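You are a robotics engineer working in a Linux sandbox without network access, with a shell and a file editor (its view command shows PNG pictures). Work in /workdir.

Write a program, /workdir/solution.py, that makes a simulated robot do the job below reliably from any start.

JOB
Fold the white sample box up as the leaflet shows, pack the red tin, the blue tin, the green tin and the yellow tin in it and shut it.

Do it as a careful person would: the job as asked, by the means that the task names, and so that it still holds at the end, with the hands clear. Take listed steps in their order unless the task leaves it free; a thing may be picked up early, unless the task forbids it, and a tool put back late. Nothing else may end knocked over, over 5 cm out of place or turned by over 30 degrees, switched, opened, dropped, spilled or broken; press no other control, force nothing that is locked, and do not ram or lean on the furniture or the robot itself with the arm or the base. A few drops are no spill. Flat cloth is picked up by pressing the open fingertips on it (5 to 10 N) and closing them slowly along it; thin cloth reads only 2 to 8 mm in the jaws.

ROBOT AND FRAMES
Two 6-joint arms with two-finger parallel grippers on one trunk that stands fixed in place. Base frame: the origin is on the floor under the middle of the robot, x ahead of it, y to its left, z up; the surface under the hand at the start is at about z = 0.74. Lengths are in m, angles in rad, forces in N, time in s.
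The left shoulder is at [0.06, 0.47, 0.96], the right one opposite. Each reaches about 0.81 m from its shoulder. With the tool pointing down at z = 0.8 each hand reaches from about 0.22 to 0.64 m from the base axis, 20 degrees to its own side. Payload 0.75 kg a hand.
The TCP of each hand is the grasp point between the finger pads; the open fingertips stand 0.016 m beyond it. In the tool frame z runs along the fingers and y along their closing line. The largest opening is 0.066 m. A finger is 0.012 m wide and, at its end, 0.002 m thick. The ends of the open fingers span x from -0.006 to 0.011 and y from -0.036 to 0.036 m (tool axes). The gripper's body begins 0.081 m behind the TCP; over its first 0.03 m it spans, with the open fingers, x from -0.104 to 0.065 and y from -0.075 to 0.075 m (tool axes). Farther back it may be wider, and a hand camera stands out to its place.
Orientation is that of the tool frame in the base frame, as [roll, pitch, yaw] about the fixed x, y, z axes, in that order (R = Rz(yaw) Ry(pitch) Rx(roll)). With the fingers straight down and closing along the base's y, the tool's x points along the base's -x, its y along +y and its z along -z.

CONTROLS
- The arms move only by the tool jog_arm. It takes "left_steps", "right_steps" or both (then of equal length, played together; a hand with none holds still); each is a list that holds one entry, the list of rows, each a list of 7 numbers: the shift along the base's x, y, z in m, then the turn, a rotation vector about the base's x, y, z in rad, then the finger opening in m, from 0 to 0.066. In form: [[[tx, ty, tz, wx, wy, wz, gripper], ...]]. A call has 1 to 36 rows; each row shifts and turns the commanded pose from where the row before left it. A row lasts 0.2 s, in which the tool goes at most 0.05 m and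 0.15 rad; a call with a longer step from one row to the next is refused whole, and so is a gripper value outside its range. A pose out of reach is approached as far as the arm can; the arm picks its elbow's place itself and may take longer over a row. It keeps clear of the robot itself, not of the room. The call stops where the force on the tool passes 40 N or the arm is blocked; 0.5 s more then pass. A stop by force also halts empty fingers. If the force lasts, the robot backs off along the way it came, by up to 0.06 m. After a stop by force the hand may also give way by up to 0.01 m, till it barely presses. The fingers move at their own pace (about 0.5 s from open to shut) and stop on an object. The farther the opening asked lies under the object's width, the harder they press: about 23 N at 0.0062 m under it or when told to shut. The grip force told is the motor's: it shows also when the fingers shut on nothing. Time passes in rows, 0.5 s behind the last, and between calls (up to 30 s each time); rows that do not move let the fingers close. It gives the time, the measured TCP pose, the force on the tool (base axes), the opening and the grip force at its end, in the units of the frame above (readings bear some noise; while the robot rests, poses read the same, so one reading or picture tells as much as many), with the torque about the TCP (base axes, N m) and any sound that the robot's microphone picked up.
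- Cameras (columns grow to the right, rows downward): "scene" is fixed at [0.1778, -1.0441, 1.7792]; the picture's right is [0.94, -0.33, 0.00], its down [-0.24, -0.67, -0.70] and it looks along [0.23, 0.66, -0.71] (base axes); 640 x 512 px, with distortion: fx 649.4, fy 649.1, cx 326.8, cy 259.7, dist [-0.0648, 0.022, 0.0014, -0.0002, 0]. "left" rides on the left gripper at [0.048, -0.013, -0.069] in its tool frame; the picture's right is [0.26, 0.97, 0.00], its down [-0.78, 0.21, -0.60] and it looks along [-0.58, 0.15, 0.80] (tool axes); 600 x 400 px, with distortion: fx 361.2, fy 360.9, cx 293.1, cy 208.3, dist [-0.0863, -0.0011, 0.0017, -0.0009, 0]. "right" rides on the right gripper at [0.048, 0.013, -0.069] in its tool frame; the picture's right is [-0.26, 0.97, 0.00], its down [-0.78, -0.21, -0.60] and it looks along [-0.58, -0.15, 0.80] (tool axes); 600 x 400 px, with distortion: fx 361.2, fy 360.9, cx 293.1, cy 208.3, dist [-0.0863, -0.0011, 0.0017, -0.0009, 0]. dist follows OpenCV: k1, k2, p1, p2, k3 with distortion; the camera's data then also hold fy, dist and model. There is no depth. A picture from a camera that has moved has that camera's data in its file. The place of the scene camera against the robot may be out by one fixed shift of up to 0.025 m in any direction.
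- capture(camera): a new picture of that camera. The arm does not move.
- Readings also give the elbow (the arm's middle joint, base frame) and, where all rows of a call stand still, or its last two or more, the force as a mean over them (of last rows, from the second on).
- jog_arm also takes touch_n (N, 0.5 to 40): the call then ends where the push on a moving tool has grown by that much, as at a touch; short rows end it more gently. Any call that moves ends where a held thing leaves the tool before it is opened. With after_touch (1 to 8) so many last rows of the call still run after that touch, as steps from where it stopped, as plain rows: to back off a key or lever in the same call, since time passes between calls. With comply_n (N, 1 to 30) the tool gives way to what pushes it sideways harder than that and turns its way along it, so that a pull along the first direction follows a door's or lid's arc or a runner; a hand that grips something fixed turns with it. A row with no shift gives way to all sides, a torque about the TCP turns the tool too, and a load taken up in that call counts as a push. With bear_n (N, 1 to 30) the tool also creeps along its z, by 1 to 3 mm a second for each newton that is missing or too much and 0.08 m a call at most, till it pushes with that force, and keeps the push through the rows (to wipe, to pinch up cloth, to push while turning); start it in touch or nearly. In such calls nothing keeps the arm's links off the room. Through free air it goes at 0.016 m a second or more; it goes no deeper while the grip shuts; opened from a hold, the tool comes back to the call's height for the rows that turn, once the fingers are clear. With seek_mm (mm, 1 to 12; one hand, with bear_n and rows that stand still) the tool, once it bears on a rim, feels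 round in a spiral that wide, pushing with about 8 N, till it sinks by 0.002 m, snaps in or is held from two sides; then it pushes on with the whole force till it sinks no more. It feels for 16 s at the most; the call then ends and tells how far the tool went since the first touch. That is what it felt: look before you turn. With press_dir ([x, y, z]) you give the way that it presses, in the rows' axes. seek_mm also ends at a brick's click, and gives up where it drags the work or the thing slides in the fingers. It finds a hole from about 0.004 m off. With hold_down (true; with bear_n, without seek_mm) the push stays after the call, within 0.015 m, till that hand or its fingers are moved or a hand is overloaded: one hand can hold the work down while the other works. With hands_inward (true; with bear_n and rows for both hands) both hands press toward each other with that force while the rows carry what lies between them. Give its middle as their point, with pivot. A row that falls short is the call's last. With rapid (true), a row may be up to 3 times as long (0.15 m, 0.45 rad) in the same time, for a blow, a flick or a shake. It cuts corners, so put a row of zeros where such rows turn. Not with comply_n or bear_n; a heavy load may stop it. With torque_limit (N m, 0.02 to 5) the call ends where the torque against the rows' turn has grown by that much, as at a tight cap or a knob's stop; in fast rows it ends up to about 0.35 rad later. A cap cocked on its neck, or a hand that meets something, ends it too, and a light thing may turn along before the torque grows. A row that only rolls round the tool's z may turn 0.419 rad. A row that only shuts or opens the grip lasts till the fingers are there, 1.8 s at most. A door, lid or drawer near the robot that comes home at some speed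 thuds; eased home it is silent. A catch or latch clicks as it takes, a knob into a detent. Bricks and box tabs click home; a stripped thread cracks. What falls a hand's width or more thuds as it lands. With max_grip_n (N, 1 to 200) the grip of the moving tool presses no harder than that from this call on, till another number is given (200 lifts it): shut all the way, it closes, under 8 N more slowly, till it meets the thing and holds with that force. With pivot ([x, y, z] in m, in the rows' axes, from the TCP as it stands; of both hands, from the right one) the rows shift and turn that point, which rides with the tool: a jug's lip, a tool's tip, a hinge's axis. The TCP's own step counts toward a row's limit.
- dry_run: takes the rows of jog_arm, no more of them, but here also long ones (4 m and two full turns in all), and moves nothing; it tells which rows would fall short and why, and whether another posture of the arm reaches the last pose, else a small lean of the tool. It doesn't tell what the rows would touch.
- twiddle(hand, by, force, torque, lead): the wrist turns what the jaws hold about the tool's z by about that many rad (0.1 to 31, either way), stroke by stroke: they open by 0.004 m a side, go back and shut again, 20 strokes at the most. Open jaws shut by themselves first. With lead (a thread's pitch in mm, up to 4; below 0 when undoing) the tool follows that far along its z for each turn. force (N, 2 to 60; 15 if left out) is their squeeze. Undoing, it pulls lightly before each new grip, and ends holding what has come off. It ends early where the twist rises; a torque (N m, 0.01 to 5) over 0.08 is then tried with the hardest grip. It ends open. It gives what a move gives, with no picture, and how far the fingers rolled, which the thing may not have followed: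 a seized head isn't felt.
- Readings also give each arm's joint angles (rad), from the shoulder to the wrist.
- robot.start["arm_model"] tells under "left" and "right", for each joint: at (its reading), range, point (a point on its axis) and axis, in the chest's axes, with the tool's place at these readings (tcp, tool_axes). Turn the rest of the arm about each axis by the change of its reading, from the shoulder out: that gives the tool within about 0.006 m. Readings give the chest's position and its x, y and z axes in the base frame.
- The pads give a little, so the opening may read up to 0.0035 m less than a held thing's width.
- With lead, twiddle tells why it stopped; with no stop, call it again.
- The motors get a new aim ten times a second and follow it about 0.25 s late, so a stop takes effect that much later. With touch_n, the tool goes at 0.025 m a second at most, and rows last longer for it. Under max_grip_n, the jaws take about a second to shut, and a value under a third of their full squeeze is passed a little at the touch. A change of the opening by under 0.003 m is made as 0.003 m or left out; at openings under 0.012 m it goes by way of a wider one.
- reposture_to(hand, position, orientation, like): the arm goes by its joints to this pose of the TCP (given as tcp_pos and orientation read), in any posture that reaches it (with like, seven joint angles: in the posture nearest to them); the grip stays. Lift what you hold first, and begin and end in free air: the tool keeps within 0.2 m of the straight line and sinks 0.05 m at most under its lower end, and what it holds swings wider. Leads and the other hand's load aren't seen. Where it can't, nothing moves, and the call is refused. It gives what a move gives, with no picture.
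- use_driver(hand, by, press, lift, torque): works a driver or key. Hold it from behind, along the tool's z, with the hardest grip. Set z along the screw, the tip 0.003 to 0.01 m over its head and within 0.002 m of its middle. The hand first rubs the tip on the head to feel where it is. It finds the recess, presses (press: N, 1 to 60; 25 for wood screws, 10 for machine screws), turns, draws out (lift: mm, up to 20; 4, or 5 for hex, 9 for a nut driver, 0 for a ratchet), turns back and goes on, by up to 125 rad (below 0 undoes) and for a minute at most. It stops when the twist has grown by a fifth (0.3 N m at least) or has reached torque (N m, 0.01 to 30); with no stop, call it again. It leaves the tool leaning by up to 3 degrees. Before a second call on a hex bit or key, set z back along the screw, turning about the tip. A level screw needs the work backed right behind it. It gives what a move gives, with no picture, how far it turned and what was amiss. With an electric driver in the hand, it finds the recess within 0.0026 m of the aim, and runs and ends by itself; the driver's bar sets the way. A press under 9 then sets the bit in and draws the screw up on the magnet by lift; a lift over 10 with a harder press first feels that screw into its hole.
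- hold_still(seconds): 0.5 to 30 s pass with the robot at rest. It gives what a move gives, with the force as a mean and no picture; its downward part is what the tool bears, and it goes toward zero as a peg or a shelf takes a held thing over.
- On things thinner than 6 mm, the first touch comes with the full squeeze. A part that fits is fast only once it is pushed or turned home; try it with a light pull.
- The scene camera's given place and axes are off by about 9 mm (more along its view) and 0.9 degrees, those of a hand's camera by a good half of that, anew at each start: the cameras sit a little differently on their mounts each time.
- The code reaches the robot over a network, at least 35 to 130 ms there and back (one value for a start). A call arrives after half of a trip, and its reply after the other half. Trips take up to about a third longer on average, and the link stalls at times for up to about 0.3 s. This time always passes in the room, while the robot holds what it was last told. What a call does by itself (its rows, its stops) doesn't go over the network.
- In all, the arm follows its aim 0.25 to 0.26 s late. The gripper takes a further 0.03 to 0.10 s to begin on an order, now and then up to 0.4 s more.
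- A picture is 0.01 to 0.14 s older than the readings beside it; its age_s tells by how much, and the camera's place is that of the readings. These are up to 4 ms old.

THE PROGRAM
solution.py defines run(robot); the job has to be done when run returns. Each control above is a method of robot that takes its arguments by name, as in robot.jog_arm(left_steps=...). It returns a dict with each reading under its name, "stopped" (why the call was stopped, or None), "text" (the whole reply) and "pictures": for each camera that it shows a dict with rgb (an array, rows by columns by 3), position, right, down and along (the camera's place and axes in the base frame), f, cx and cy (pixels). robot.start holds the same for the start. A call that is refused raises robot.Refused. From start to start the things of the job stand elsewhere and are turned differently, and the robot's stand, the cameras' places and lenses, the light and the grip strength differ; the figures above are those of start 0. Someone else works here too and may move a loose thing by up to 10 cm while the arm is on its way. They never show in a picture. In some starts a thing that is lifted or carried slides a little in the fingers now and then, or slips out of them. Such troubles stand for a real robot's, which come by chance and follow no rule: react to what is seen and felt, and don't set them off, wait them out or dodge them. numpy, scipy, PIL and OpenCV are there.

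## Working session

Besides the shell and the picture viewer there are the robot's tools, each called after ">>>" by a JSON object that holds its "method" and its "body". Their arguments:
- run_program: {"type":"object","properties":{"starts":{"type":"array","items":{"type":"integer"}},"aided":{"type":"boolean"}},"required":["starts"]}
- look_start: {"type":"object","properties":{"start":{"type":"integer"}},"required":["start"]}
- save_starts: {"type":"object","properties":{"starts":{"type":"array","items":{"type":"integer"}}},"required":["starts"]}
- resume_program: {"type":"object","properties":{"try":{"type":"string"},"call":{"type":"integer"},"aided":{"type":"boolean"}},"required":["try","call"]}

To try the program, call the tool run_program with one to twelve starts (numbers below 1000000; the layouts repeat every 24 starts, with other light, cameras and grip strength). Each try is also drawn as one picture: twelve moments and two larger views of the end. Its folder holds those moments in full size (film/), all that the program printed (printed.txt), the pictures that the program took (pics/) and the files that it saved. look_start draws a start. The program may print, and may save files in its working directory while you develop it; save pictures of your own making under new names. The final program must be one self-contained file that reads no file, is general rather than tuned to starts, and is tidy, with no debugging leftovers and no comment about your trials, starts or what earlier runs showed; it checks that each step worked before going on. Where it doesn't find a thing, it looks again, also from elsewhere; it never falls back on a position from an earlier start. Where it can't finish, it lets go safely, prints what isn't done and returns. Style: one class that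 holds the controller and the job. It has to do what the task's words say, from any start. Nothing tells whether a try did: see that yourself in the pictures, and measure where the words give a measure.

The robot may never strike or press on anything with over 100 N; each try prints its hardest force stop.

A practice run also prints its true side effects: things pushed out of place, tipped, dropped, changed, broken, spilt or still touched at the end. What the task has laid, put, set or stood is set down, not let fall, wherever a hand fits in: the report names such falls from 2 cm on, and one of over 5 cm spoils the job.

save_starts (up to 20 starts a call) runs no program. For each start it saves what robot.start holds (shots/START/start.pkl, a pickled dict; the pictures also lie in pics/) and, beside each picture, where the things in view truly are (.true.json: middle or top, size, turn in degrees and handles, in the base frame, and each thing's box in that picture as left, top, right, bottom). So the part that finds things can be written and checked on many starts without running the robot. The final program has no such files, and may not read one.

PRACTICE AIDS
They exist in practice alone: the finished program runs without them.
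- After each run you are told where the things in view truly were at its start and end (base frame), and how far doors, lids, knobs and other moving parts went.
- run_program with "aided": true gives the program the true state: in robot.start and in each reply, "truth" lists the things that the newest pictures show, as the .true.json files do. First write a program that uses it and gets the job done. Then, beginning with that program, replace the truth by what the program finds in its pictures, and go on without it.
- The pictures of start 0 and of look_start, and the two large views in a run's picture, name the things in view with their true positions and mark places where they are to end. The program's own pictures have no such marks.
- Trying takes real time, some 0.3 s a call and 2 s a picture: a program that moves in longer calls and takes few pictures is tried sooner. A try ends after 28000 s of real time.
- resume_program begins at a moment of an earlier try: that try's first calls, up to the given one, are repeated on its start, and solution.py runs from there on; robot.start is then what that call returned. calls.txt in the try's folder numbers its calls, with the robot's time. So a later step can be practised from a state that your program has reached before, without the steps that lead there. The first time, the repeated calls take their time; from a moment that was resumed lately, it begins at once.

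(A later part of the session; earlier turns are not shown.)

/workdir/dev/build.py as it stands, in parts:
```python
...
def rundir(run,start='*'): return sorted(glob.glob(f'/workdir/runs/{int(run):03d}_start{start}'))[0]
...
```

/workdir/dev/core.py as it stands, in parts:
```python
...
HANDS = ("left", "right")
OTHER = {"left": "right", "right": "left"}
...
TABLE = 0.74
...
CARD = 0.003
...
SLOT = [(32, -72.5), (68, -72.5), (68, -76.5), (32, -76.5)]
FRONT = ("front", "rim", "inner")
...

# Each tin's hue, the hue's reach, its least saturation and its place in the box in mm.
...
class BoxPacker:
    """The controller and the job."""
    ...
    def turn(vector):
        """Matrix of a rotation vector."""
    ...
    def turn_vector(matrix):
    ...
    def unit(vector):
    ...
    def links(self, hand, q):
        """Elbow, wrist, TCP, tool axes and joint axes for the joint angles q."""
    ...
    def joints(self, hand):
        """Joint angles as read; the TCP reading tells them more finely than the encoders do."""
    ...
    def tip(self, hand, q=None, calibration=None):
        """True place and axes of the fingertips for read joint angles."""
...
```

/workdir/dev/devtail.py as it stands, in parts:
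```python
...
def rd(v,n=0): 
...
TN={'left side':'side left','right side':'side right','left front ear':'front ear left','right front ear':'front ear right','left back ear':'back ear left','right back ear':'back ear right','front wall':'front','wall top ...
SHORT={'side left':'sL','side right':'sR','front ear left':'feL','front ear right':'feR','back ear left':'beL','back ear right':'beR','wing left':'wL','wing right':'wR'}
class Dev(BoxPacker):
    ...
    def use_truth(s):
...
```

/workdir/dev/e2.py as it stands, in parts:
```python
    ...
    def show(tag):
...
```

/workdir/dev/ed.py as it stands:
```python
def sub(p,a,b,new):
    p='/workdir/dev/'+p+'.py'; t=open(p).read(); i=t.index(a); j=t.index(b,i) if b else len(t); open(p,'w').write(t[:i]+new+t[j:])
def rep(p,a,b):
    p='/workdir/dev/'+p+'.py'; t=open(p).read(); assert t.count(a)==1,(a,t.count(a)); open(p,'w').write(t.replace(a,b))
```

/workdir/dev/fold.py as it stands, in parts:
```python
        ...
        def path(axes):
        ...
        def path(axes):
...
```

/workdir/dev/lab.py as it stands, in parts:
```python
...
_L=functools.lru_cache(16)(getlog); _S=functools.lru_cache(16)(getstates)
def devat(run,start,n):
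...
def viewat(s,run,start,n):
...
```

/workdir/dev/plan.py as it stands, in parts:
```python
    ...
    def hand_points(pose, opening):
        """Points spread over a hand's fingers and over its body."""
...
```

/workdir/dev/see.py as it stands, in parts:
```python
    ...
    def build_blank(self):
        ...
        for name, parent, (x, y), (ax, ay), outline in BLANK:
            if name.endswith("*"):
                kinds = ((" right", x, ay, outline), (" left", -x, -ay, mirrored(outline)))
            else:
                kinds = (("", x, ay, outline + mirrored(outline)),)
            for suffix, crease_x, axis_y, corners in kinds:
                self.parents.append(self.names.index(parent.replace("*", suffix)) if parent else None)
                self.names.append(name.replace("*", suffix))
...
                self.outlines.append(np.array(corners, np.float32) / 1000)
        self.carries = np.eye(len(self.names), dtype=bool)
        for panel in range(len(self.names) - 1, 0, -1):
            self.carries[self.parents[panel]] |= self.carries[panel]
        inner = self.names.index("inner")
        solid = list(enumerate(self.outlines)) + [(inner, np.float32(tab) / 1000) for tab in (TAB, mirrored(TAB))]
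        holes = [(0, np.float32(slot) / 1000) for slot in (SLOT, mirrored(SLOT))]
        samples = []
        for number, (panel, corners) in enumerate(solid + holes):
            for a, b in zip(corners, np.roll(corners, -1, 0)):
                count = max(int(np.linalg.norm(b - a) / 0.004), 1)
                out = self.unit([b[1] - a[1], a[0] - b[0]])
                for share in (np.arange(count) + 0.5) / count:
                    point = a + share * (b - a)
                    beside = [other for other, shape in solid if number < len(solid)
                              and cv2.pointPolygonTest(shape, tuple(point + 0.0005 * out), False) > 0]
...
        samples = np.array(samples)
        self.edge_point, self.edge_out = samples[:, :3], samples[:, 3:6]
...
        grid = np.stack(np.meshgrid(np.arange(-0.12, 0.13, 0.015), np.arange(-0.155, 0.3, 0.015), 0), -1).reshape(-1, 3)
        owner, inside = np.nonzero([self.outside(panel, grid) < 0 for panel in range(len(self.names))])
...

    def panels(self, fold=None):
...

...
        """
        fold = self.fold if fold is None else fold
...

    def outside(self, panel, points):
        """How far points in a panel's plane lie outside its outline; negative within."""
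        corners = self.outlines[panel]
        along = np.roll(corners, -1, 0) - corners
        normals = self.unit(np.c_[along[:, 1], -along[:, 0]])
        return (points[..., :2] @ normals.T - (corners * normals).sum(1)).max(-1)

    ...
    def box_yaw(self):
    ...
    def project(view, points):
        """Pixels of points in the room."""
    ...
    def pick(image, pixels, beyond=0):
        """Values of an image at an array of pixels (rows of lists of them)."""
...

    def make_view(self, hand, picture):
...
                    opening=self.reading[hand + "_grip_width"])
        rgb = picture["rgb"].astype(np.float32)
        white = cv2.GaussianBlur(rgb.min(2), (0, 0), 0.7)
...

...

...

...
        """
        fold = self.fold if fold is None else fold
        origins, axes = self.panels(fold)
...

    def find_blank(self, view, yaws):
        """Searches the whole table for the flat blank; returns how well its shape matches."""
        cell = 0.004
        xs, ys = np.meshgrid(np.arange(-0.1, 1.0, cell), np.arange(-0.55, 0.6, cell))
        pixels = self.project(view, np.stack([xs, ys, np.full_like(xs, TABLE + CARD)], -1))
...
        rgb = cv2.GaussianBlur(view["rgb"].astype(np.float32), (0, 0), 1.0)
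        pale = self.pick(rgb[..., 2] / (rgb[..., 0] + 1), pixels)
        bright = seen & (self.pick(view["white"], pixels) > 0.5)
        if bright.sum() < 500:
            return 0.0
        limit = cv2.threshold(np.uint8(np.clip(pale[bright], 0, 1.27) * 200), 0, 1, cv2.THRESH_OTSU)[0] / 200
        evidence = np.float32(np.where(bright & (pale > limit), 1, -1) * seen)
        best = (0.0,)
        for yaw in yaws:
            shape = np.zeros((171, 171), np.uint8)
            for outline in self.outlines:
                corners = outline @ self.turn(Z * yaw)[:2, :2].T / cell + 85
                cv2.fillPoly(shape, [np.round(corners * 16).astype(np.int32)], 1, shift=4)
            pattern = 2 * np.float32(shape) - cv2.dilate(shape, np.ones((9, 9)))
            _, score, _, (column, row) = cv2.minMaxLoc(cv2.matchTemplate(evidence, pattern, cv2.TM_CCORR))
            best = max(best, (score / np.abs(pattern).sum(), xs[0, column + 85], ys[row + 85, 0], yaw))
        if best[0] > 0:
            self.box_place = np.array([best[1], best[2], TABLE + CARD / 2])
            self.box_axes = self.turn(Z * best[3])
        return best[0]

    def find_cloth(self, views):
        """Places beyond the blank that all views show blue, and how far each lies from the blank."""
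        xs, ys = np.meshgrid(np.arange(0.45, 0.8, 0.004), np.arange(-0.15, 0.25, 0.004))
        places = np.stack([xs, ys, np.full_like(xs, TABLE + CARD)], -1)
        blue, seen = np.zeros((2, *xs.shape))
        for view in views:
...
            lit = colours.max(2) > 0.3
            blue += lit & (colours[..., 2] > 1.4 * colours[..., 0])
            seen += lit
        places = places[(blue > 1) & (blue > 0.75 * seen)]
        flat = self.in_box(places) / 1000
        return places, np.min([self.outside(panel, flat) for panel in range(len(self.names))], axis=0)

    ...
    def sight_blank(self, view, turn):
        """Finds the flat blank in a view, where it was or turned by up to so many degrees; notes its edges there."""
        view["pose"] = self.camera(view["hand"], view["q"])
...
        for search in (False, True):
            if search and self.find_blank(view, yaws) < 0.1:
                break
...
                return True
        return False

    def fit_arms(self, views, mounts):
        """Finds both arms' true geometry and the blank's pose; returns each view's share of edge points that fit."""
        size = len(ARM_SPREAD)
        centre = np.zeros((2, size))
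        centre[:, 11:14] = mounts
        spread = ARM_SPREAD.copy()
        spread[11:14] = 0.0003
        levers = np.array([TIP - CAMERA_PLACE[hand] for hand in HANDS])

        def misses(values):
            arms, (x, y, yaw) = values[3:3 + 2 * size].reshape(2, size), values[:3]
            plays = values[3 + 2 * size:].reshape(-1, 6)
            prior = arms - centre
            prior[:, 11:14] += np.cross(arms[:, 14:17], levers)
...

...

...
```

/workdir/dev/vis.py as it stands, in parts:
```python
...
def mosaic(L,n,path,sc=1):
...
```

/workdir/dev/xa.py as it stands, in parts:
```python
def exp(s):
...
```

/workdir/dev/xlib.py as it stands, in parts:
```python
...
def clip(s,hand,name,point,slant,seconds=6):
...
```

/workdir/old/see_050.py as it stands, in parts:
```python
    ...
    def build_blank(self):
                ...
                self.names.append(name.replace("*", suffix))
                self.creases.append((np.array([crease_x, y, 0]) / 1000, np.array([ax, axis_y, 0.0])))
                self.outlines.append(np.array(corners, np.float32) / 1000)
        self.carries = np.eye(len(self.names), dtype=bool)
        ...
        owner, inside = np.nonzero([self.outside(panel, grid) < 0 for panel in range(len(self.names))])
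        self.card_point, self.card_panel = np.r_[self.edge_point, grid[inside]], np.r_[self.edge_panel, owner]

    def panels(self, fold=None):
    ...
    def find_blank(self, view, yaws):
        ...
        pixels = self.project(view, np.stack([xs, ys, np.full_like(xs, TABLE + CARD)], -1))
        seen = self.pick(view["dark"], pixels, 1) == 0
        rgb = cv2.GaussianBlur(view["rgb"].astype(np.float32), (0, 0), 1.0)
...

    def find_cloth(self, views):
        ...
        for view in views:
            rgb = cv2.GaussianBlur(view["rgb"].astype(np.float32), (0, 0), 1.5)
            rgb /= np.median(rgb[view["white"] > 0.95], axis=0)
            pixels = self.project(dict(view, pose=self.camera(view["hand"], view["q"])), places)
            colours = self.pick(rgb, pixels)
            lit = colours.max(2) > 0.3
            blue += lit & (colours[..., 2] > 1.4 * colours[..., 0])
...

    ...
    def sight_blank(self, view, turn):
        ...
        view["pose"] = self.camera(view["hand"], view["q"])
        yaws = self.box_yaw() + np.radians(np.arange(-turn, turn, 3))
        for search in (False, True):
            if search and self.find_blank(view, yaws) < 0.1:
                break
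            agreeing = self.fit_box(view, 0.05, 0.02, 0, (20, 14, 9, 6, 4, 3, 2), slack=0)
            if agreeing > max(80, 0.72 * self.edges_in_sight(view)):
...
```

View /workdir/v/a.png

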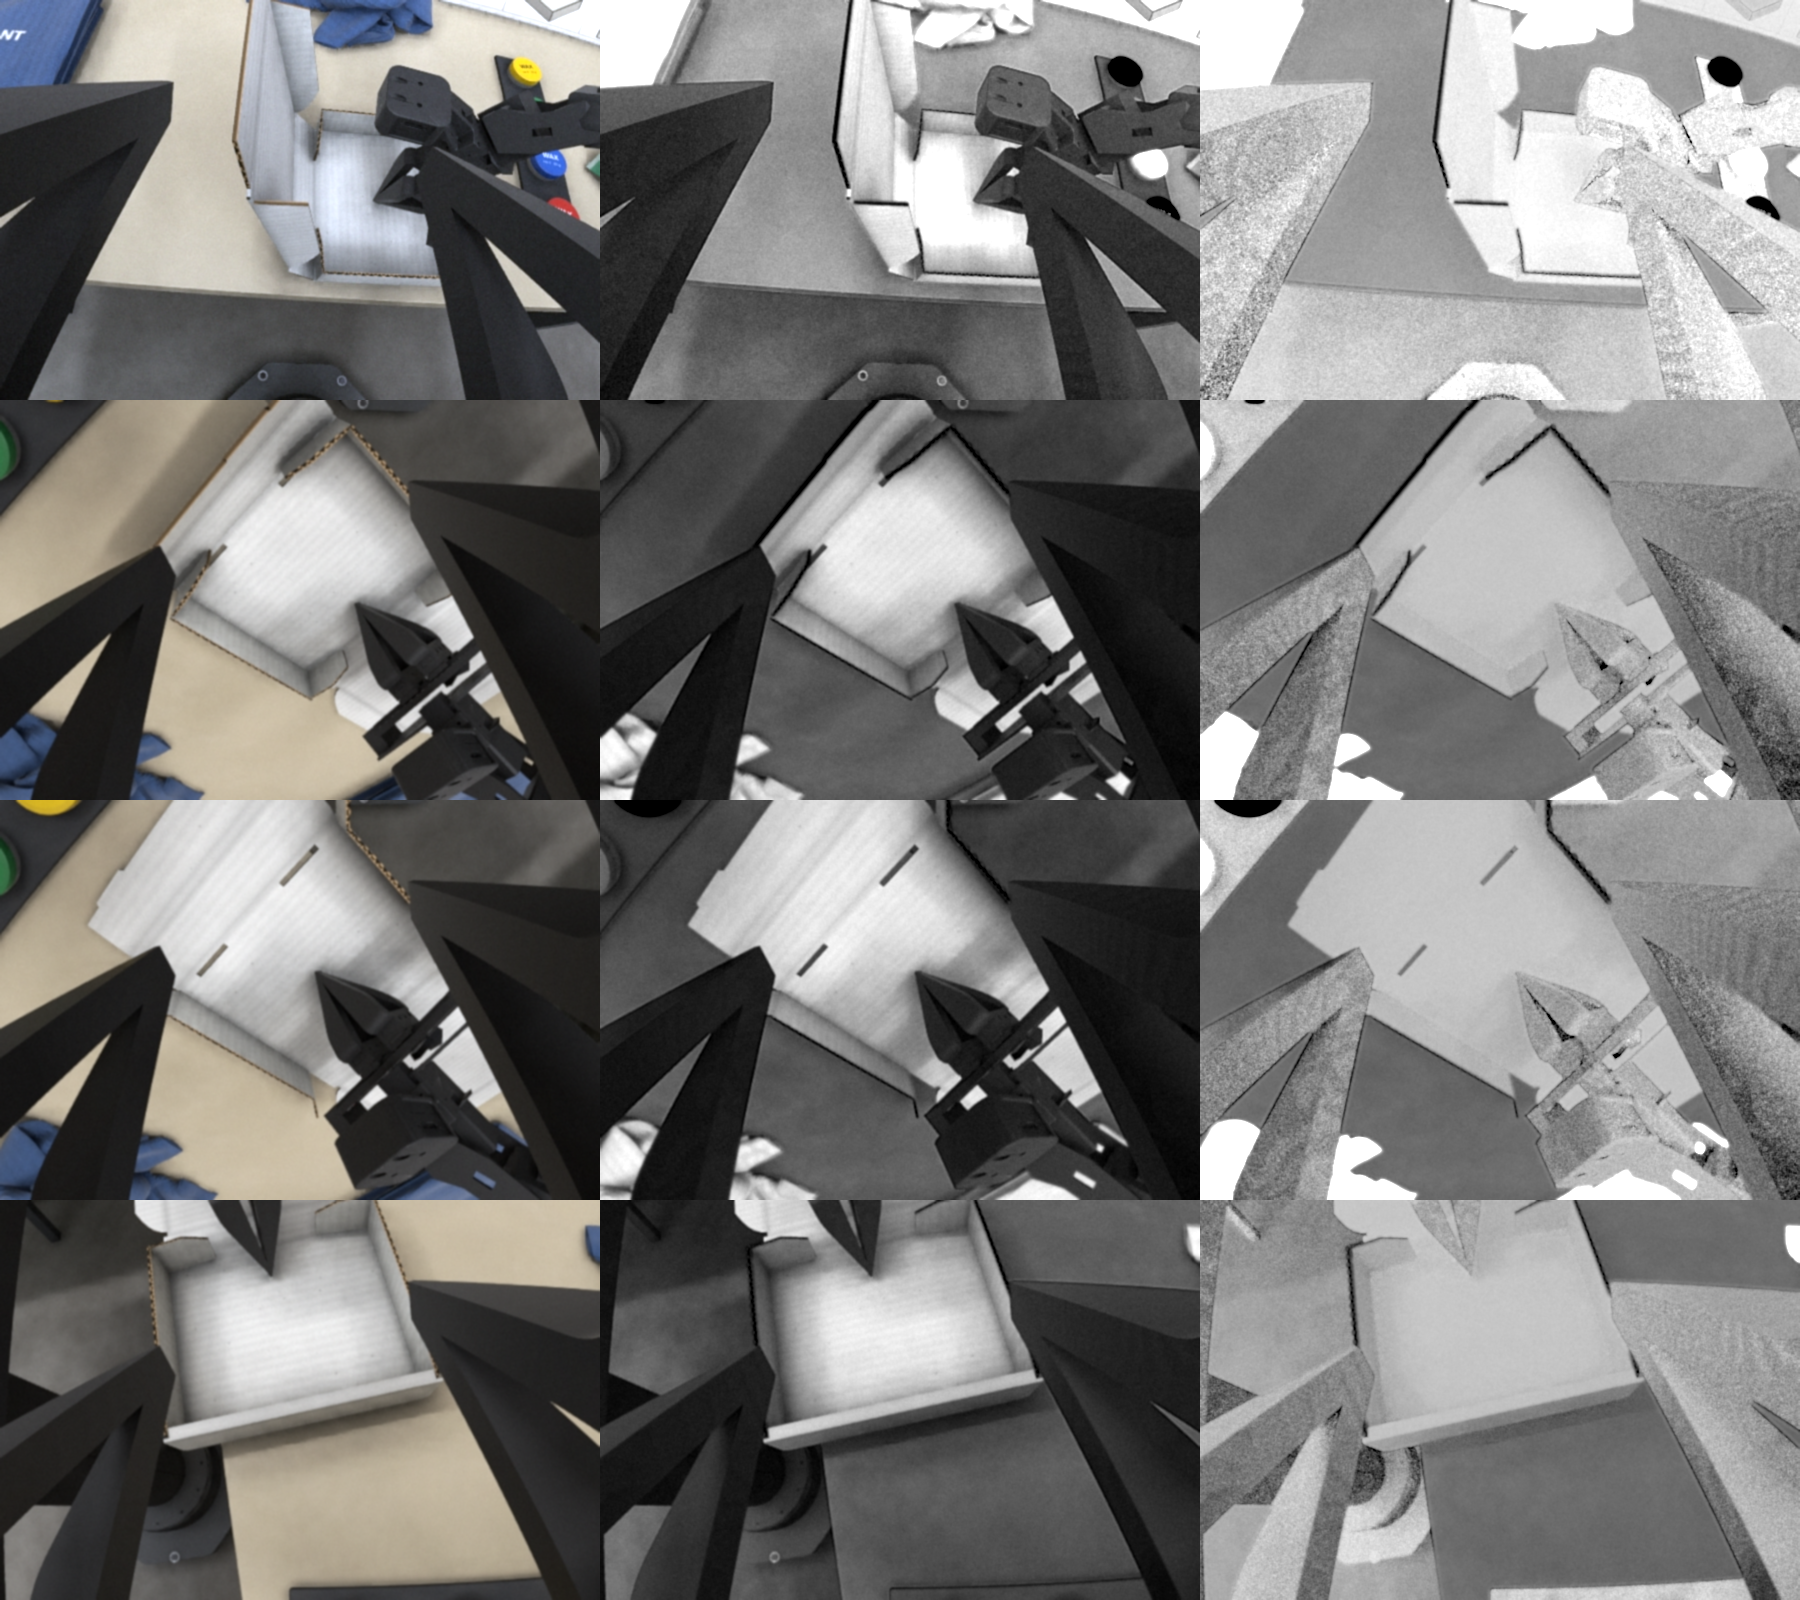

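```bash
cd /workdir; cp dev/see.py old/see_050.py; cat > /tmp/e.py <<'E'
import sys; sys.path.insert(0,'/workdir/dev')
from ed import *
rep('see','''                self.creases.append((np.array([crease_x, y, 0]) / 1000, np.array([ax, axis_y, 0.0])))
''','''                self.creases.append((np.array([crease_x, y, 0]) / 1000, np.array([ax, axis_y, 0.0]) if parent else Z))
''')
rep('see','''                    if panel not in beside:
                        samples.append([*point, 0, *out, 0, panel, max(panel, beside[0]) if beside else 0])
        samples = np.array(samples)
        self.edge_point, self.edge_out = samples[:, :3], samples[:, 3:6]
        self.edge_panel, self.edge_crease = samples[:, 6:].T.astype(int)
''','''                    if not beside:
                        samples += [[*point, face * CARD / 2, *out, 0, panel, panel] for face in (1, -1)]
                    elif panel not in beside:
                        samples.append([*point, -CARD / 2, *out, 0, panel, beside[0]])
        samples = np.array(samples)
        self.edge_point, self.edge_out = samples[:, :3], samples[:, 3:6]
        self.edge_panel, self.edge_beside = samples[:, 6:].T.astype(int)
''')
rep('see','''        self.card_point, self.card_panel = np.r_[self.edge_point, grid[inside]], np.r_[self.edge_panel, owner]
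''','''        outer = self.edge_point[:, 2] < 0
        self.card_point = np.r_[self.edge_point[outer] * [1, 1, 0], grid[inside]]
        self.card_panel = np.r_[self.edge_panel[outer], owner]
''')
sub('see','    def panels','    def outside','''    def panels(self, fold=None):
        """Origin and axes that take each panel from the flat blank to its place, for one set of angles or many.

        The floor's angle turns the whole box.
        """
        fold = self.fold if fold is None else fold
        turns = Rotation.from_rotvec((fold[..., None] * np.array(self.creases)[:, 1]).reshape(-1, 3))
        turns = turns.as_matrix().reshape(*fold.shape, 3, 3)
        origins, axes = [self.box_place + 0 * fold[..., :1]], [self.box_axes @ turns[..., 0, :, :]]
        for panel, parent in list(enumerate(self.parents))[1:]:
            axes.append(axes[parent] @ turns[..., panel, :, :])
            origins.append(origins[parent] + (axes[parent] - axes[panel]) @ self.creases[panel][0])
        return np.stack(origins, -2), np.stack(axes, -3)

''')
sub('see','    def make_view','    def find_blank','''    def make_view(self, hand, picture):
        """A hand camera's picture with its true pose, how white and how like card it is, and what the hands hide."""
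        view = dict(picture, hand=hand, q=self.joints(hand), pose=self.camera(hand),
                    opening=self.reading[hand + "_grip_width"])
        rgb = picture["rgb"].astype(np.float32)
        white = cv2.GaussianBlur(rgb.min(2), (0, 0), 0.7)
        white /= np.percentile(white, 97)
        rgb = cv2.GaussianBlur(rgb, (0, 0), 0.7)
        rgb /= np.median(rgb[white > 0.95], axis=0)
        card = np.sqrt(rgb.min(2)) * np.minimum(rgb[..., 2] / (rgb[..., 0] + 0.01), 1.1) ** 2
        dark = cv2.morphologyEx(np.uint8(rgb.max(2) < 0.45) & self.hands_mask(view), cv2.MORPH_OPEN, np.ones((7, 7)))
        return dict(view, colour=rgb, white=white, card=card, hidden=cv2.dilate(dark, np.ones((11, 11))))

    def hands_mask(self, view):
        """Roughly where the hands and the other forearm show in a view."""
        other = OTHER[view["hand"]]
        own = self.hand_points(self.tip(view["hand"], view["q"]), view["opening"])[0]
        fingers, body = self.hand_points(self.tip(other), self.grip[other])
        forearm = np.linspace(*self.links(other, self.joints(other))[:2], 7)[:, None] + 0.06 * np.r_[[X, Y, Z, -X, -Y, -Z]]
        mask = np.zeros(view["rgb"].shape[:2], np.uint8)
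        for part in (own[::2], own[1::2], fingers[::2], fingers[1::2], body[::3], body[1::3], body[2::3], *forearm):
            part = part[(part - view["pose"][0]) @ view["pose"][1][:, 2] > 0.005]
            if len(part):
                cv2.fillConvexPoly(mask, cv2.convexHull(np.int32(self.project(view, part))), 1)
        return cv2.dilate(mask, np.ones((25, 25)))

    def edges(self, view, chosen=slice(None), fold=None, shift=0 * Z):
        """Chosen points on the box's edges in a view: place, pixel, the way in which the card ends, and if they show.

        fold and shift may hold many sets of angles and many shifts of the box.
        """
        fold = self.fold if fold is None else fold
        origins, axes = self.panels(fold)
        origins, eye = origins + shift[..., None, :], view["pose"][0]
        panel, beside, flat = self.edge_panel[chosen], self.edge_beside[chosen], self.edge_point[chosen]
        own = axes[..., panel, :, :]
        points = origins[..., panel, :] + np.einsum("...ij,...j->...i", own, flat)
        out, normal = np.einsum("...ij,...j->...i", own, self.edge_out[chosen]), own[..., 2] * np.sign(flat[:, 2:])
        cut, face = ((self.unit(eye - points) * way).sum(-1) for way in (out, normal))
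        outline = ((np.abs(fold[..., np.maximum(panel, beside)]) > 0.7)
                   & (((eye - origins) * axes[..., 2]).sum(-1) > 0)[..., beside])
        shows = np.where(panel == beside, (face > 0.2) | (cut > 0.5), (face > 0.1) & outline)
        for other in range(len(self.names)):
            origin, frame = origins[..., other, None, :], axes[..., other, :, :]
            near, far = np.broadcast_arrays((eye - origin) @ frame, (points - origin) @ frame)
            behind = shows & (near[..., 2] * far[..., 2] < 0) & (panel != other) & (beside != other)
            near, far = near[behind], far[behind]
            shows[behind] = self.outside(other, near + (far - near) * near[:, 2:] / (near - far)[:, 2:]) > 0.002
        pixels = self.project(view, points)
        across = self.unit(self.project(view, points + 1e-4 * np.cross(normal, out)) - pixels)[..., ::-1] * [1, -1]
        off = self.project(view, points + 1e-4 * np.where(cut[..., None] > 0.3, -normal, out)) - pixels
        shows &= np.all((pixels > 4) & (pixels < np.array(view["hidden"].shape[::-1]) - 5), axis=-1)
        shows[shows] = view["hidden"][tuple(np.int32(pixels[shows] + 0.5).T[::-1])] == 0
        return points, pixels, across * np.sign((off * across).sum(-1, keepdims=True)), shows

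    def match_edges(self, view, image, reach, chosen=slice(None)):
        """Pairs the edge points that show with the nearest ends of card in one of a view's images.

        Returns their places, panels, the pixels found, the ways across the edges, and whether each was found.
        """
        points, pixels, across, shows = self.edges(view, chosen)
        offsets = np.arange(-reach - 2, reach + 2.01, 0.5)
        spots = pixels[:, None] + offsets[:, None] * across[:, None]
        profile = np.mean([self.pick(view[image], spots + aside * across[:, None, ::-1] * [1, -1])
                           for aside in (-2, 0, 2)], axis=0)[shows]
        clear = (self.pick(view["hidden"], spots, 1) == 0)[shows]
        offsets, drop = offsets[2:-2], (profile[:, :-4] - profile[:, 4:]) * clear[:, 4:]
        peak = (drop >= np.roll(drop, 1, 1)) & (drop > np.roll(drop, -1, 1)) & (np.abs(offsets) <= reach)
        merit = (peak & (drop > 0.04)) * np.minimum(drop, 0.15) * np.exp(-0.5 * (offsets / reach) ** 2)
        best = merit.argmax(1)
        before, here, after = (drop[np.arange(len(best)), best + k] for k in (-1, 0, 1))
        offset = offsets[best] + np.clip(0.25 * (before - after) / (before - 2 * here + after - 1e-9), -1, 1)
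        return (points[shows], self.edge_panel[chosen][shows], pixels[shows] + offset[:, None] * across[shows],
                across[shows], merit.max(1) > 0)

    def edge_misses(self, view, points, panel, found, across):
        """By how many pixels edge points miss, and how that changes with the camera, the box and its creases."""
        origins, axes = self.panels()
        pixels = self.project(view, points)
        slope = np.stack([((self.project(view, points + 1e-5 * way) - pixels) * across).sum(1) / 1e-5
                          for way in (X, Y, Z)], 1)
        box = [slope, np.cross(points - self.box_place, slope)]
        for k, (point, axis) in list(enumerate(self.creases))[1:]:
            lever = points - origins[k] - axes[k] @ point
            box.append(np.cross(lever, slope) @ (axes[k] @ axis) * self.carries[k, panel])
        return (((pixels - found) * across).sum(1), -np.c_[slope, np.cross(points - view["pose"][0], slope)],
                np.column_stack(box))

    def fit_box(self, views, image, reaches, shift, lift, bend=0, slack=0, chosen=slice(None)):
        """Fits the box's pose and creases, and the cameras' poses, to some views.

        shift, lift and bend say how far the box may have slid, risen and folded (m, m, rad per crease), slack how
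        far a camera may lie off (m). Returns for each panel how many of its edge points show, how many of them
        agree, and how far its angle stays in doubt.
        """
        size = 5 + len(self.names)
        spread = np.r_[shift, shift, lift, lift * 8, lift * 8, shift * 8, np.broadcast_to(bend, self.fold.shape)[1:],
                       np.tile(np.repeat([slack, 5 * slack], 3), len(views))] + 1e-7
        total = np.zeros(len(spread))
        for view, astray in zip(views, total[size:].reshape(-1, 2, 3)):
            place, axes = self.camera(view["hand"], view["q"])
            astray[:] = view["pose"][0] - place, self.turn_vector(view["pose"][1] @ axes.T)
        for reach in reaches:
            parts = []
            for number, view in enumerate(views):
                *match, good = self.match_edges(view, image, reach, chosen)
                miss, camera, box = self.edge_misses(view, *match)
                parts.append((match[1], good, miss, np.c_[box, np.kron(np.eye(len(views))[number], camera)]))
            panel, good, miss, jacobian = map(np.concatenate, zip(*parts))
            step = np.zeros(len(spread))
            for scale in np.maximum(reach / np.array([2.0, 3.0, 4.0, 5.0]), 0.8):
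                weight = good * 0.2 / scale ** 2 / (1 + ((miss + jacobian @ step) / scale) ** 2) ** 2
                doubt = np.linalg.inv(jacobian.T @ (weight[:, None] * jacobian) + np.diag(spread ** -2.0))
                step = -doubt @ (jacobian.T @ (weight * miss) + total / spread ** 2)
            total += step
            self.box_place, self.box_axes = self.box_place + step[:3], self.turn(step[3:6]) @ self.box_axes
            self.fold = self.fold + np.r_[0, step[6:size]]
            for view, (move, twist) in zip(views, step[size:].reshape(-1, 2, 3)):
                view["pose"] = (view["pose"][0] + move, self.turn(twist) @ view["pose"][1])
        agrees = good & (np.abs(miss + jacobian @ step) < 1.2)
        return (*(np.bincount(panel, count, len(self.names)) for count in (None, agrees)),
                np.sqrt(np.diag(doubt))[5:size])

    @staticmethod
    def edge_evidence(view):
        """For each of 16 directions, how surely each pixel lies where card ends in that direction."""
        x, y = np.meshgrid(np.arange(-7, 8.0), np.arange(-7, 8.0))
        drops = []
        for angle in np.arange(16) * np.pi / 8:
            across, along = x * np.cos(angle) + y * np.sin(angle), y * np.cos(angle) - x * np.sin(angle)
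            kernel = -across * np.exp(-0.5 * (across ** 2 + (along / 2.5) ** 2))
            drops.append(cv2.filter2D(view["card"], -1, 2 * kernel / np.abs(kernel).sum()))
        drops = np.array(drops)
        beside_card = cv2.dilate(cv2.blur(view["card"], (3, 3)), np.ones((7, 7))) > 0.45
        return np.clip((drops - 0.03) / 0.12, 0, 1) * (drops > 0.85 * drops.max(0)) * beside_card

    def search(self, views, chosen, ranges, blur=3):
        """Tries all combinations of some creases' angles (degrees) and shifts "x" and "y" (mm), and takes the best."""
        grids = np.meshgrid(*(np.arange(low, high + 0.1, step) for low, high, step in ranges.values()))
        folds, shifts = np.tile(self.fold, (grids[0].size, 1)), np.zeros((grids[0].size, 3))
        for name, grid in zip(ranges, grids):
            if name in self.names:
                folds[:, self.names.index(name)] = np.radians(grid.ravel())
            else:
                shifts[:, "xy".index(name)] = grid.ravel() / 1000
        scores = -2 * np.abs(folds - self.fold).sum(1)
        chosen = np.flatnonzero(chosen)[::1 if len(folds) < 200 else 3 if len(folds) < 10000 else 7]
        for view in views:
            evidence = np.array([cv2.dilate(layer, np.ones((blur, blur))) for layer in view["evidence"]])
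            for part in np.array_split(np.arange(len(folds)), len(folds) // 200 + 1):
                _, pixels, across, shows = self.edges(view, chosen, folds[part], shifts[part])
                column, row = np.int32(pixels[shows] + 0.5).T
                direction = np.int32(np.round(np.arctan2(*across[shows].T[::-1]) * 8 / np.pi))
                scores[part] += np.bincount(np.nonzero(shows)[0], evidence[direction, row, column] - 0.4, len(part))
        fold, shift = folds[scores.argmax()], shifts[scores.argmax()]
        self.box_place, self.box_axes = self.box_place + shift, self.box_axes @ self.turn(Z * fold[0])
        self.fold = np.r_[0, fold[1:]]

    def carried(self, names):
        """Which panels move with those named."""
        return self.carries[[self.names.index(name) for name in names]].any(0)

    def refit(self, views, far=False):
        """Fits the box to some views: its place, near or far from where it was, and the creases that were touched."""
        loose = self.carried(self.touched)
        firm = ~loose[self.edge_panel]
        self.box_place, self.box_axes = np.r_[self.box_place[:2], TABLE + CARD / 2], self.turn(Z * self.box_yaw())
        for view in views:
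            view.update(pose=self.camera(view["hand"], view["q"]), evidence=self.edge_evidence(view))
        if far:
            self.search(views, firm, {"x": (-120, 120, 8), "y": (-120, 120, 8), "floor": (-36, 36, 3)}, 11)
        self.search(views, firm, {"x": (-12, 12, 3), "y": (-12, 12, 3), "floor": (-6, 6, 1.2)})
        self.fit_box(views, "card", (6, 4, 3), 0.01, 0.0005, 0.01, 0.001, firm)
        for ranges in CREASE_SEARCHES:
            if set(ranges) & set(self.touched):
                later = [name for name in self.touched if self.names.index(name) > self.names.index([*ranges][-1])]
                self.search(views, (self.carried(ranges) & ~self.carried(later))[self.edge_panel], ranges)
        bend = np.where([name in self.touched for name in self.names], 0.25, 0.05)
        return self.fit_box(views, "card", (6, 4, 3, 2, 2), 0.005, 0.0005, bend, 0.001)

''')
rep('see','seen = self.pick(view["dark"], pixels, 1) == 0','seen = self.pick(view["hidden"], pixels, 1) == 0')
rep('see','''            rgb = cv2.GaussianBlur(view["rgb"].astype(np.float32), (0, 0), 1.5)
            rgb /= np.median(rgb[view["white"] > 0.95], axis=0)
            pixels = self.project(dict(view, pose=self.camera(view["hand"], view["q"])), places)
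            colours = self.pick(rgb, pixels)
''','''            colours = self.pick(cv2.GaussianBlur(view["colour"], (0, 0), 1.3), self.project(view, places))
''')
sub('see','''            agreeing = self.fit_box(view, 0.05''','    def fit_arms','''            showing, agreeing, _ = self.fit_box([view], "white", (20, 14, 9, 6, 4, 3, 2), 0.05, 0.02, chosen=upper)
            if agreeing.sum() > max(80, 0.72 * showing.sum()):
                points, _, found, across, good = self.match_edges(view, "white", 2, upper)
                view["marks"] = (points[good] - self.box_place) @ self.box_axes, found[good], across[good]
                return True
        return False

''')
rep('see','''        yaws = self.box_yaw() + np.radians(np.arange(-turn, turn, 3))
''','''        yaws, upper = self.box_yaw() + np.radians(np.arange(-turn, turn, 3)), self.edge_point[:, 2] > 0
''')
rep('core','''FRONT = ("front", "rim", "inner")
''','''FRONT = ("front", "rim", "inner")
# Creases that are searched for together in the pictures: least and greatest angle and step in degrees.
CREASE_SEARCHES = (*({f"side {which}": (-4, 130, 2)} for which in HANDS),
                   *({f"{end} ear {which}": (-80, 130, 2)} for end in ("front", "back") for which in HANDS),
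                   {"front": (0, 96, 3), "rim": (0, 100, 20), "inner": (-8, 112, 4)},
                   {"back": (0, 93, 3), "lid": (-6, 102, 1.5)},
                   *({name: (-20, 140, 2)} for name in ("wing left", "wing right", "flap")))
''')
E
python3 /tmp/e.py
cat > dev/r1.py <<'E'
import sys,time; sys.path.insert(0,'/workdir/dev')
from lab import *
from lab import _L,_S
def looks(run,st,lo=0,hi=9999):
    notes=open(build.rundir(run,st)+'/notes.txt').read().split('\n')
    S=_S(run,st); L=_L(run,st); out=[]
    for n,(name,k,r) in L.items():
        if name=='capture' and k['camera']!='scene' and lo<=n<=hi and 'acted' in S[n]:
            a=S[n]['acted']
            if out and out[-1][0]==a:
                if S[n]['touched'] and len(out[-1][1])<2: out[-1][1].append(n)
            elif not any(L[m][0]=='capture' for m in range(a+1,n)): out.append((a,[n]))
    return [o[1] for o in out]
def overlay(s,v):
    im=cv2.resize(np.uint8(np.clip(v['colour']*230,0,255)),None,fx=1,fy=1)
    im[v['hidden']>0]=im[v['hidden']>0]//2+np.uint8([0,0,70])
    p,pan,f,a,good=s.match_edges(v,'card',2); px=s.project(v,p)
    for q,g,ff in zip(px,good,f): cv2.circle(im,tuple(np.int32(q*16)),20,(0,200,0) if g and np.linalg.norm(q-ff)<1.2 else (255,0,0),-1,cv2.LINE_AA,4)
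    return im
def errors(s,run,st,ns):
    t=devat(run,st,ns[-1]); t.use_truth()
    e={TN[k]:(s.angle(TN[k]),x['now']) for k,x in t.tr.items() if k in TN and x['n']>=t.acted}
    return (s.box_place-t.box_place)[:2]*1000,np.degrees(s.box_yaw()-t.box_yaw()),e
def one(run,st,ns,**k):
    s=devat(run,st,ns[0]); V=[viewat(s,run,st,n) for n in ns]; t=time.time()
    sh,ag,d=BoxPacker.refit(s,V,**k); dp,dy,e=errors(s,run,st,ns)
    I=s.names.index
    txt=' '.join(f"{'*'*(k in s.touched)}{SHORT.get(k,k)}={a:.0f}/{b:.0f}({ag[I(k)]:.0f}/{sh[I(k)]},{np.degrees(d[I(k)]):.1f})" for k,(a,b) in e.items() if abs(a-b)>3)
    return s,V,f"{ns} {time.time()-t:.0f}s {ag.sum():.0f}/{sh.sum()}={ag.sum()/sh.sum():.2f} d{rd(dp)} {dy:.1f} {txt}",bool(txt) or np.abs(dp).max()>2.5 or ag.sum()<.65*sh.sum()
if __name__=='__main__':
    run,st=sys.argv[1].split('_'); ims=[]
    for ns in looks(int(run),st,int(sys.argv[2]),int(sys.argv[3])):
        s,V,txt,bad=one(int(run),st,ns)
        if bad or len(sys.argv)>4: print(txt,flush=True)
        ims+=[overlay(s,v) for v in V]
    if len(sys.argv)>4: mosaic(ims,min(3,len(ims)),'/workdir/v/a.png',float(sys.argv[4]))
E
python3 dev/r1.py 48_13 250 292 1
```

```text
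[253, 255] 2s 554/665=0.83 d[0, -1] -0.1 *rim=15/19(2/2,9.5) *front=6/1(12/22,2.2)
[261, 263] 2s 604/715=0.84 d[-1, 0] -0.3 *inner=-3/6(129/147,8.6) *front=50/45(20/24,1.4)
[277, 279] 2s 502/660=0.76 d[-1, 1] -0.1 *inner=112/102(54/95,9.9) *rim=81/76(82/90,9.8)
[289] 1s 226/313=0.72 d[-1, 2] 0.0 *inner=93/98(28/48,10.1) *rim=100/81(39/45,9.4)
```

View /workdir/v/a.png

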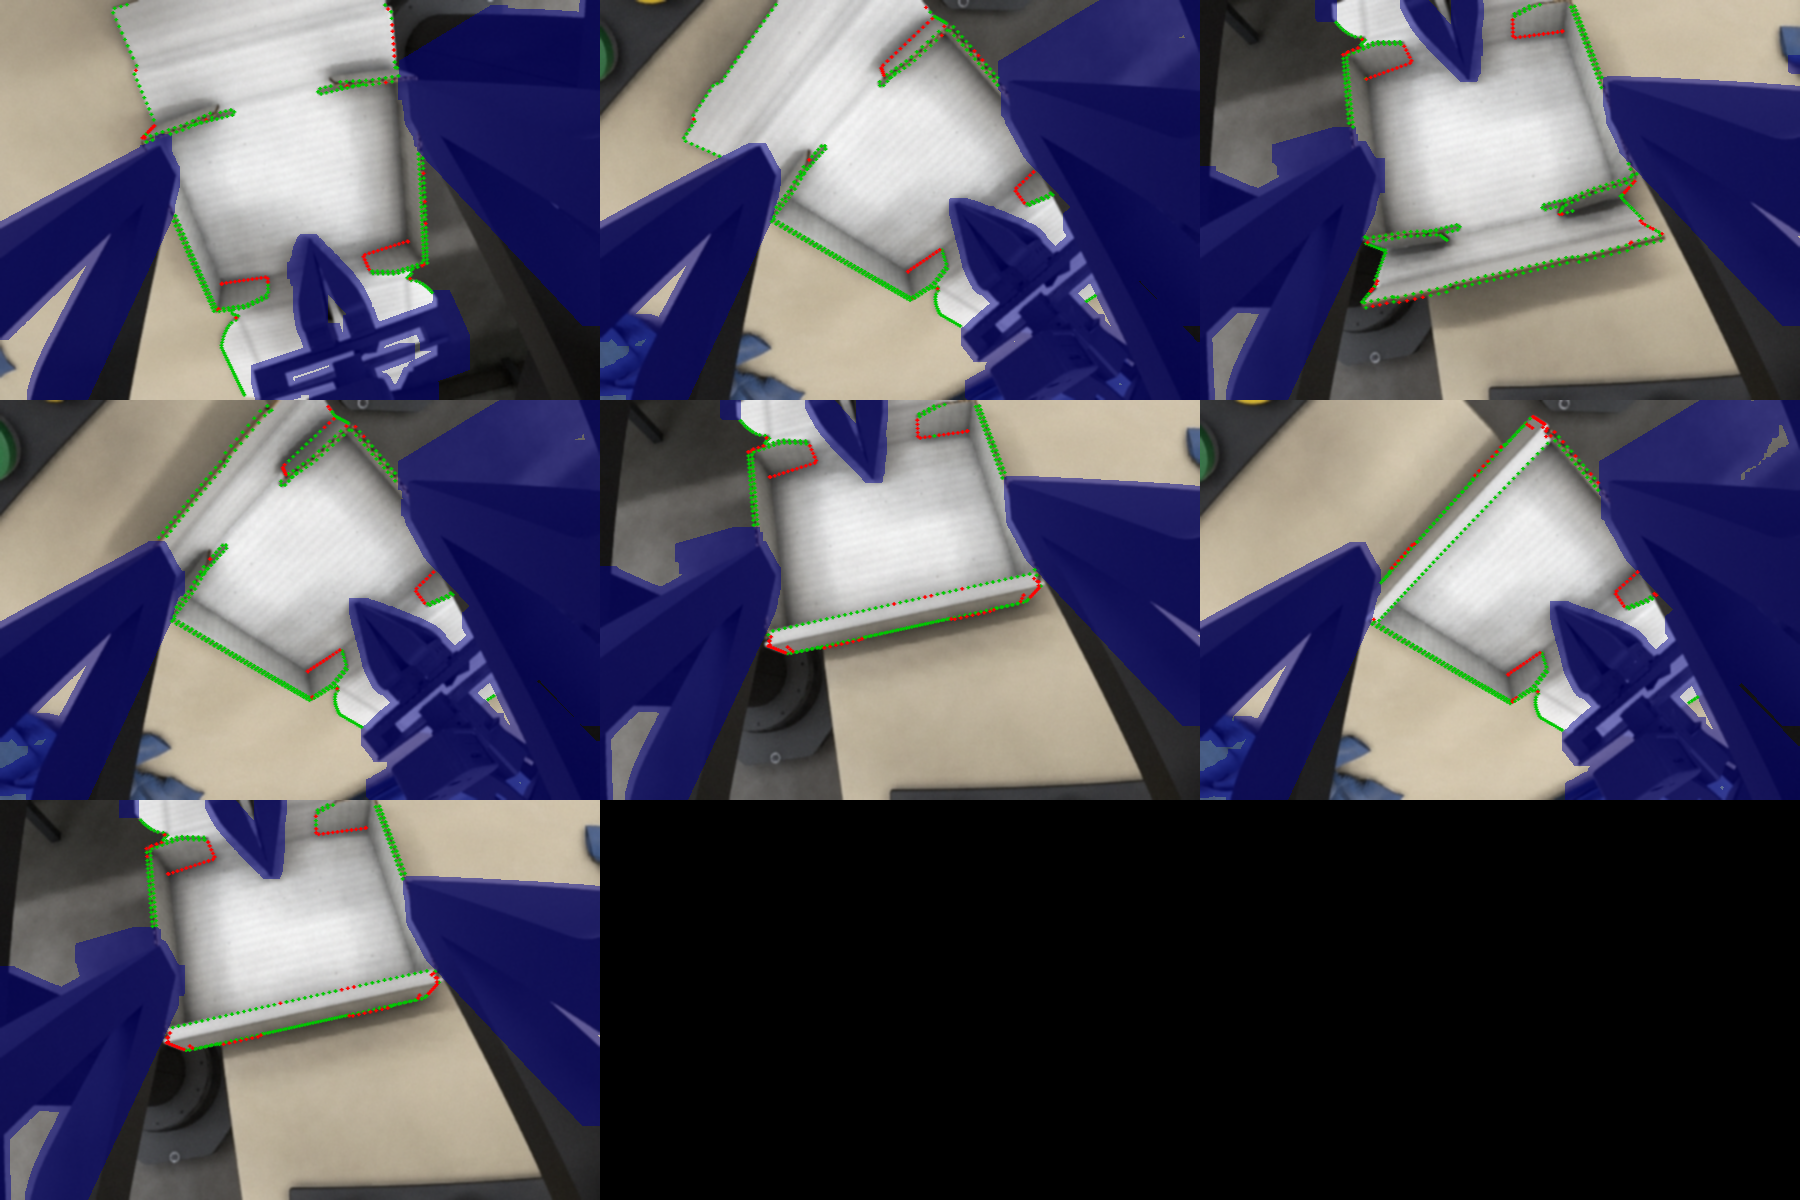

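```bash
cd /workdir; cat > /tmp/e.py <<'E'
import sys; sys.path.insert(0,'/workdir/dev')
from ed import *
rep('see','''            behind = shows & (near[..., 2] * far[..., 2] < 0) & (panel != other) & (beside != other)
            near, far = near[behind], far[behind]
            shows[behind] = self.outside(other, near + (far - near) * near[:, 2:] / (near - far)[:, 2:]) > 0.002
''','''            depth = near[..., 2] / (near[..., 2] - far[..., 2] + 1e-12)
            met = shows & (depth > 0) & (depth < 1 + faint) & (panel != other) & (beside != other)
            shows[met] = self.outside(other, near[met] + (far[met] - near[met]) * depth[met, None]) > 0.001
''')
rep('see','''        for other in range(len(self.names)):
            origin, frame''','''        faint = (panel == beside) & (cut < 0.3)  # such an edge does not show against other card
        for other in range(len(self.names)):
            origin, frame''')
rep('see','''        own = self.hand_points(self.tip(view["hand"], view["q"]), view["opening"])[0]
''','''        place, axes = self.tip(view["hand"], view["q"])
        own = self.hand_points((place, axes * [1.4, 1, 1]), view["opening"] - 0.008)[0]
''')
E
python3 /tmp/e.py; (python3 dev/r1.py 48_13 99 600 > /tmp/a.txt 2>&1 &  python3 dev/r1.py 48_17 104 600 > /tmp/b.txt 2>&1; wait); cat /tmp/a.txt; echo; cat /tmp/b.txt
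```

```text
[112] 1s 195/202=0.97 d[1, -1] -0.2 *sR=8/12(12/12,2.4)
[146, 148] 1s 355/380=0.93 d[-1, -1] -0.0 *beR=-4/0(26/26,2.3)
[164, 166] 1s 407/421=0.97 d[-1, -1] -0.1 *beL=4/0(0/0,14.3)
[253, 255] 2s 512/550=0.93 d[0, -1] -0.1 *rim=15/19(2/2,9.4) *front=5/1(10/20,2.2)
[261, 263] 2s 529/576=0.92 d[-1, 0] -0.2 *inner=-2/6(127/145,8.7) *front=49/45(16/21,1.5)
[277, 279] 2s 420/460=0.91 d[-1, 1] 0.0 *inner=96/102(0/0,14.3) *rim=80/76(79/83,14.3)
[289] 1s 213/249=0.86 d[-1, 2] 0.1 *inner=92/98(28/44,10.4) *rim=100/81(34/39,9.6)
[312, 315] 1s 506/529=0.96 d[0, 0] 0.1 *back=4/0(29/30,1.7)
[506] 1s 168/231=0.73 d[0, 2] -0.2 beL=85/89(0/0,2.9) *flap=21/85(35/35,3.3) beR=84/89(1/4,2.9)

[134] 1s 239/242=0.99 d[1, -1] 0.1 *sR=10/15(11/11,2.6)
[185, 187] 1s 481/518=0.93 d[0, -1] 0.3 *beL=37/0(1/3,5.5)
[339, 341] 2s 541/575=0.94 d[-1, 0] 0.1 *front=5/0(30/33,2.0) *inner=-4/3(100/103,9.7)
[363] 1s 274/296=0.93 d[-1, 3] -0.1 *rim=100/81(36/38,9.7) *inner=92/98(26/44,10.5)
[370] 1s 251/254=0.99 d[-1, 3] 0.3 
[374] 1s 247/252=0.98 d[-1, 3] 0.3 
[386, 389] 2s 566/607=0.93 d[0, 0] 0.2 *back=4/0(40/40,1.5)
[438] 1s 319/338=0.94 d[1, 1] -0.0 *wR=86/91(43/48,3.8)
[450, 453] 2s 611/683=0.89 d[1, 0] 0.1 flap=-5/-1(133/146,1.4)
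[458, 461] 2s 595/662=0.90 d[1, 0] -0.0 flap=-5/-1(133/140,1.2)
[576] 1s 202/226=0.89 d[0, 1] 0.1 beL=85/90(0/0,2.9) *back=84/87(1/2,3.0) *flap=15/85(35/35,3.3) beR=85/89(0/4,2.9)
```

```bash
cd /workdir; cat > /tmp/t.py <<'E'
import sys; sys.path.insert(0,'/workdir/dev')
from r1 import *
s=devat(48,13,107)
print({k:(t['pivot'][2],round(t['now'],1)) for k,t in s.tr.items() if 'pivot' in t}, s.tr['white sample box']['centre'])
for dz in (-1.5,0,0.75,1.5):
    tot=np.zeros(2); E=[]
    for run,st,ns in ((48,13,[121,123]),(48,13,[173,175]),(48,13,[253,255]),(48,13,[261,263]),(48,13,[289,291]),(48,13,[312,315]),(48,17,[339,341]),(48,17,[386,389]),(48,17,[450,453]),(48,17,[479,482])):
        s=devat(run,st,ns[0]); s.creases=[(p+Z*dz/1000,a) for p,a in s.creases]; V=[viewat(s,run,st,n) for n in ns]
        sh,ag,d=BoxPacker.refit(s,V); tot+=ag.sum(),sh.sum(); e=errors(s,run,st,ns)[2]; E+=[a-b for k,(a,b) in e.items() if k in s.touched and k not in('rim','inner')]
    print(dz,tot,tot[0]/tot[1],np.std(E))
E
python3 /tmp/t.py
```

```text
{'inner wall': (0.742, -0.0), 'left side': (0.741, 0.0), 'wall top': (0.742, -0.0), 'left back ear': (0.742, 0.0), 'left front ear': (0.742, 0.0), 'front wall': (0.741, 0.0), 'left lid wing': (0.741, 0.1), 'back wall': (0.741, 0.0), 'lid flap': (0.741, 0.0), 'lid': (0.741, 0.0), 'right back ear': (0.742, 0.0), 'right lid wing': (0.741, 0.1), 'right side': (0.741, 0.0), 'right front ear': (0.742, 0.0)} [0.395, -0.005, 0.741]
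-1.5 [5112. 5578.] 0.9164575116529222 5.791016821064682
0 [5209. 5595.] 0.9310098302055406 2.194890169879629
0.75 [5170. 5632.] 0.91796875 2.7627295926363478
1.5 [4803. 5532.] 0.8682212581344902 4.926169071782711
```

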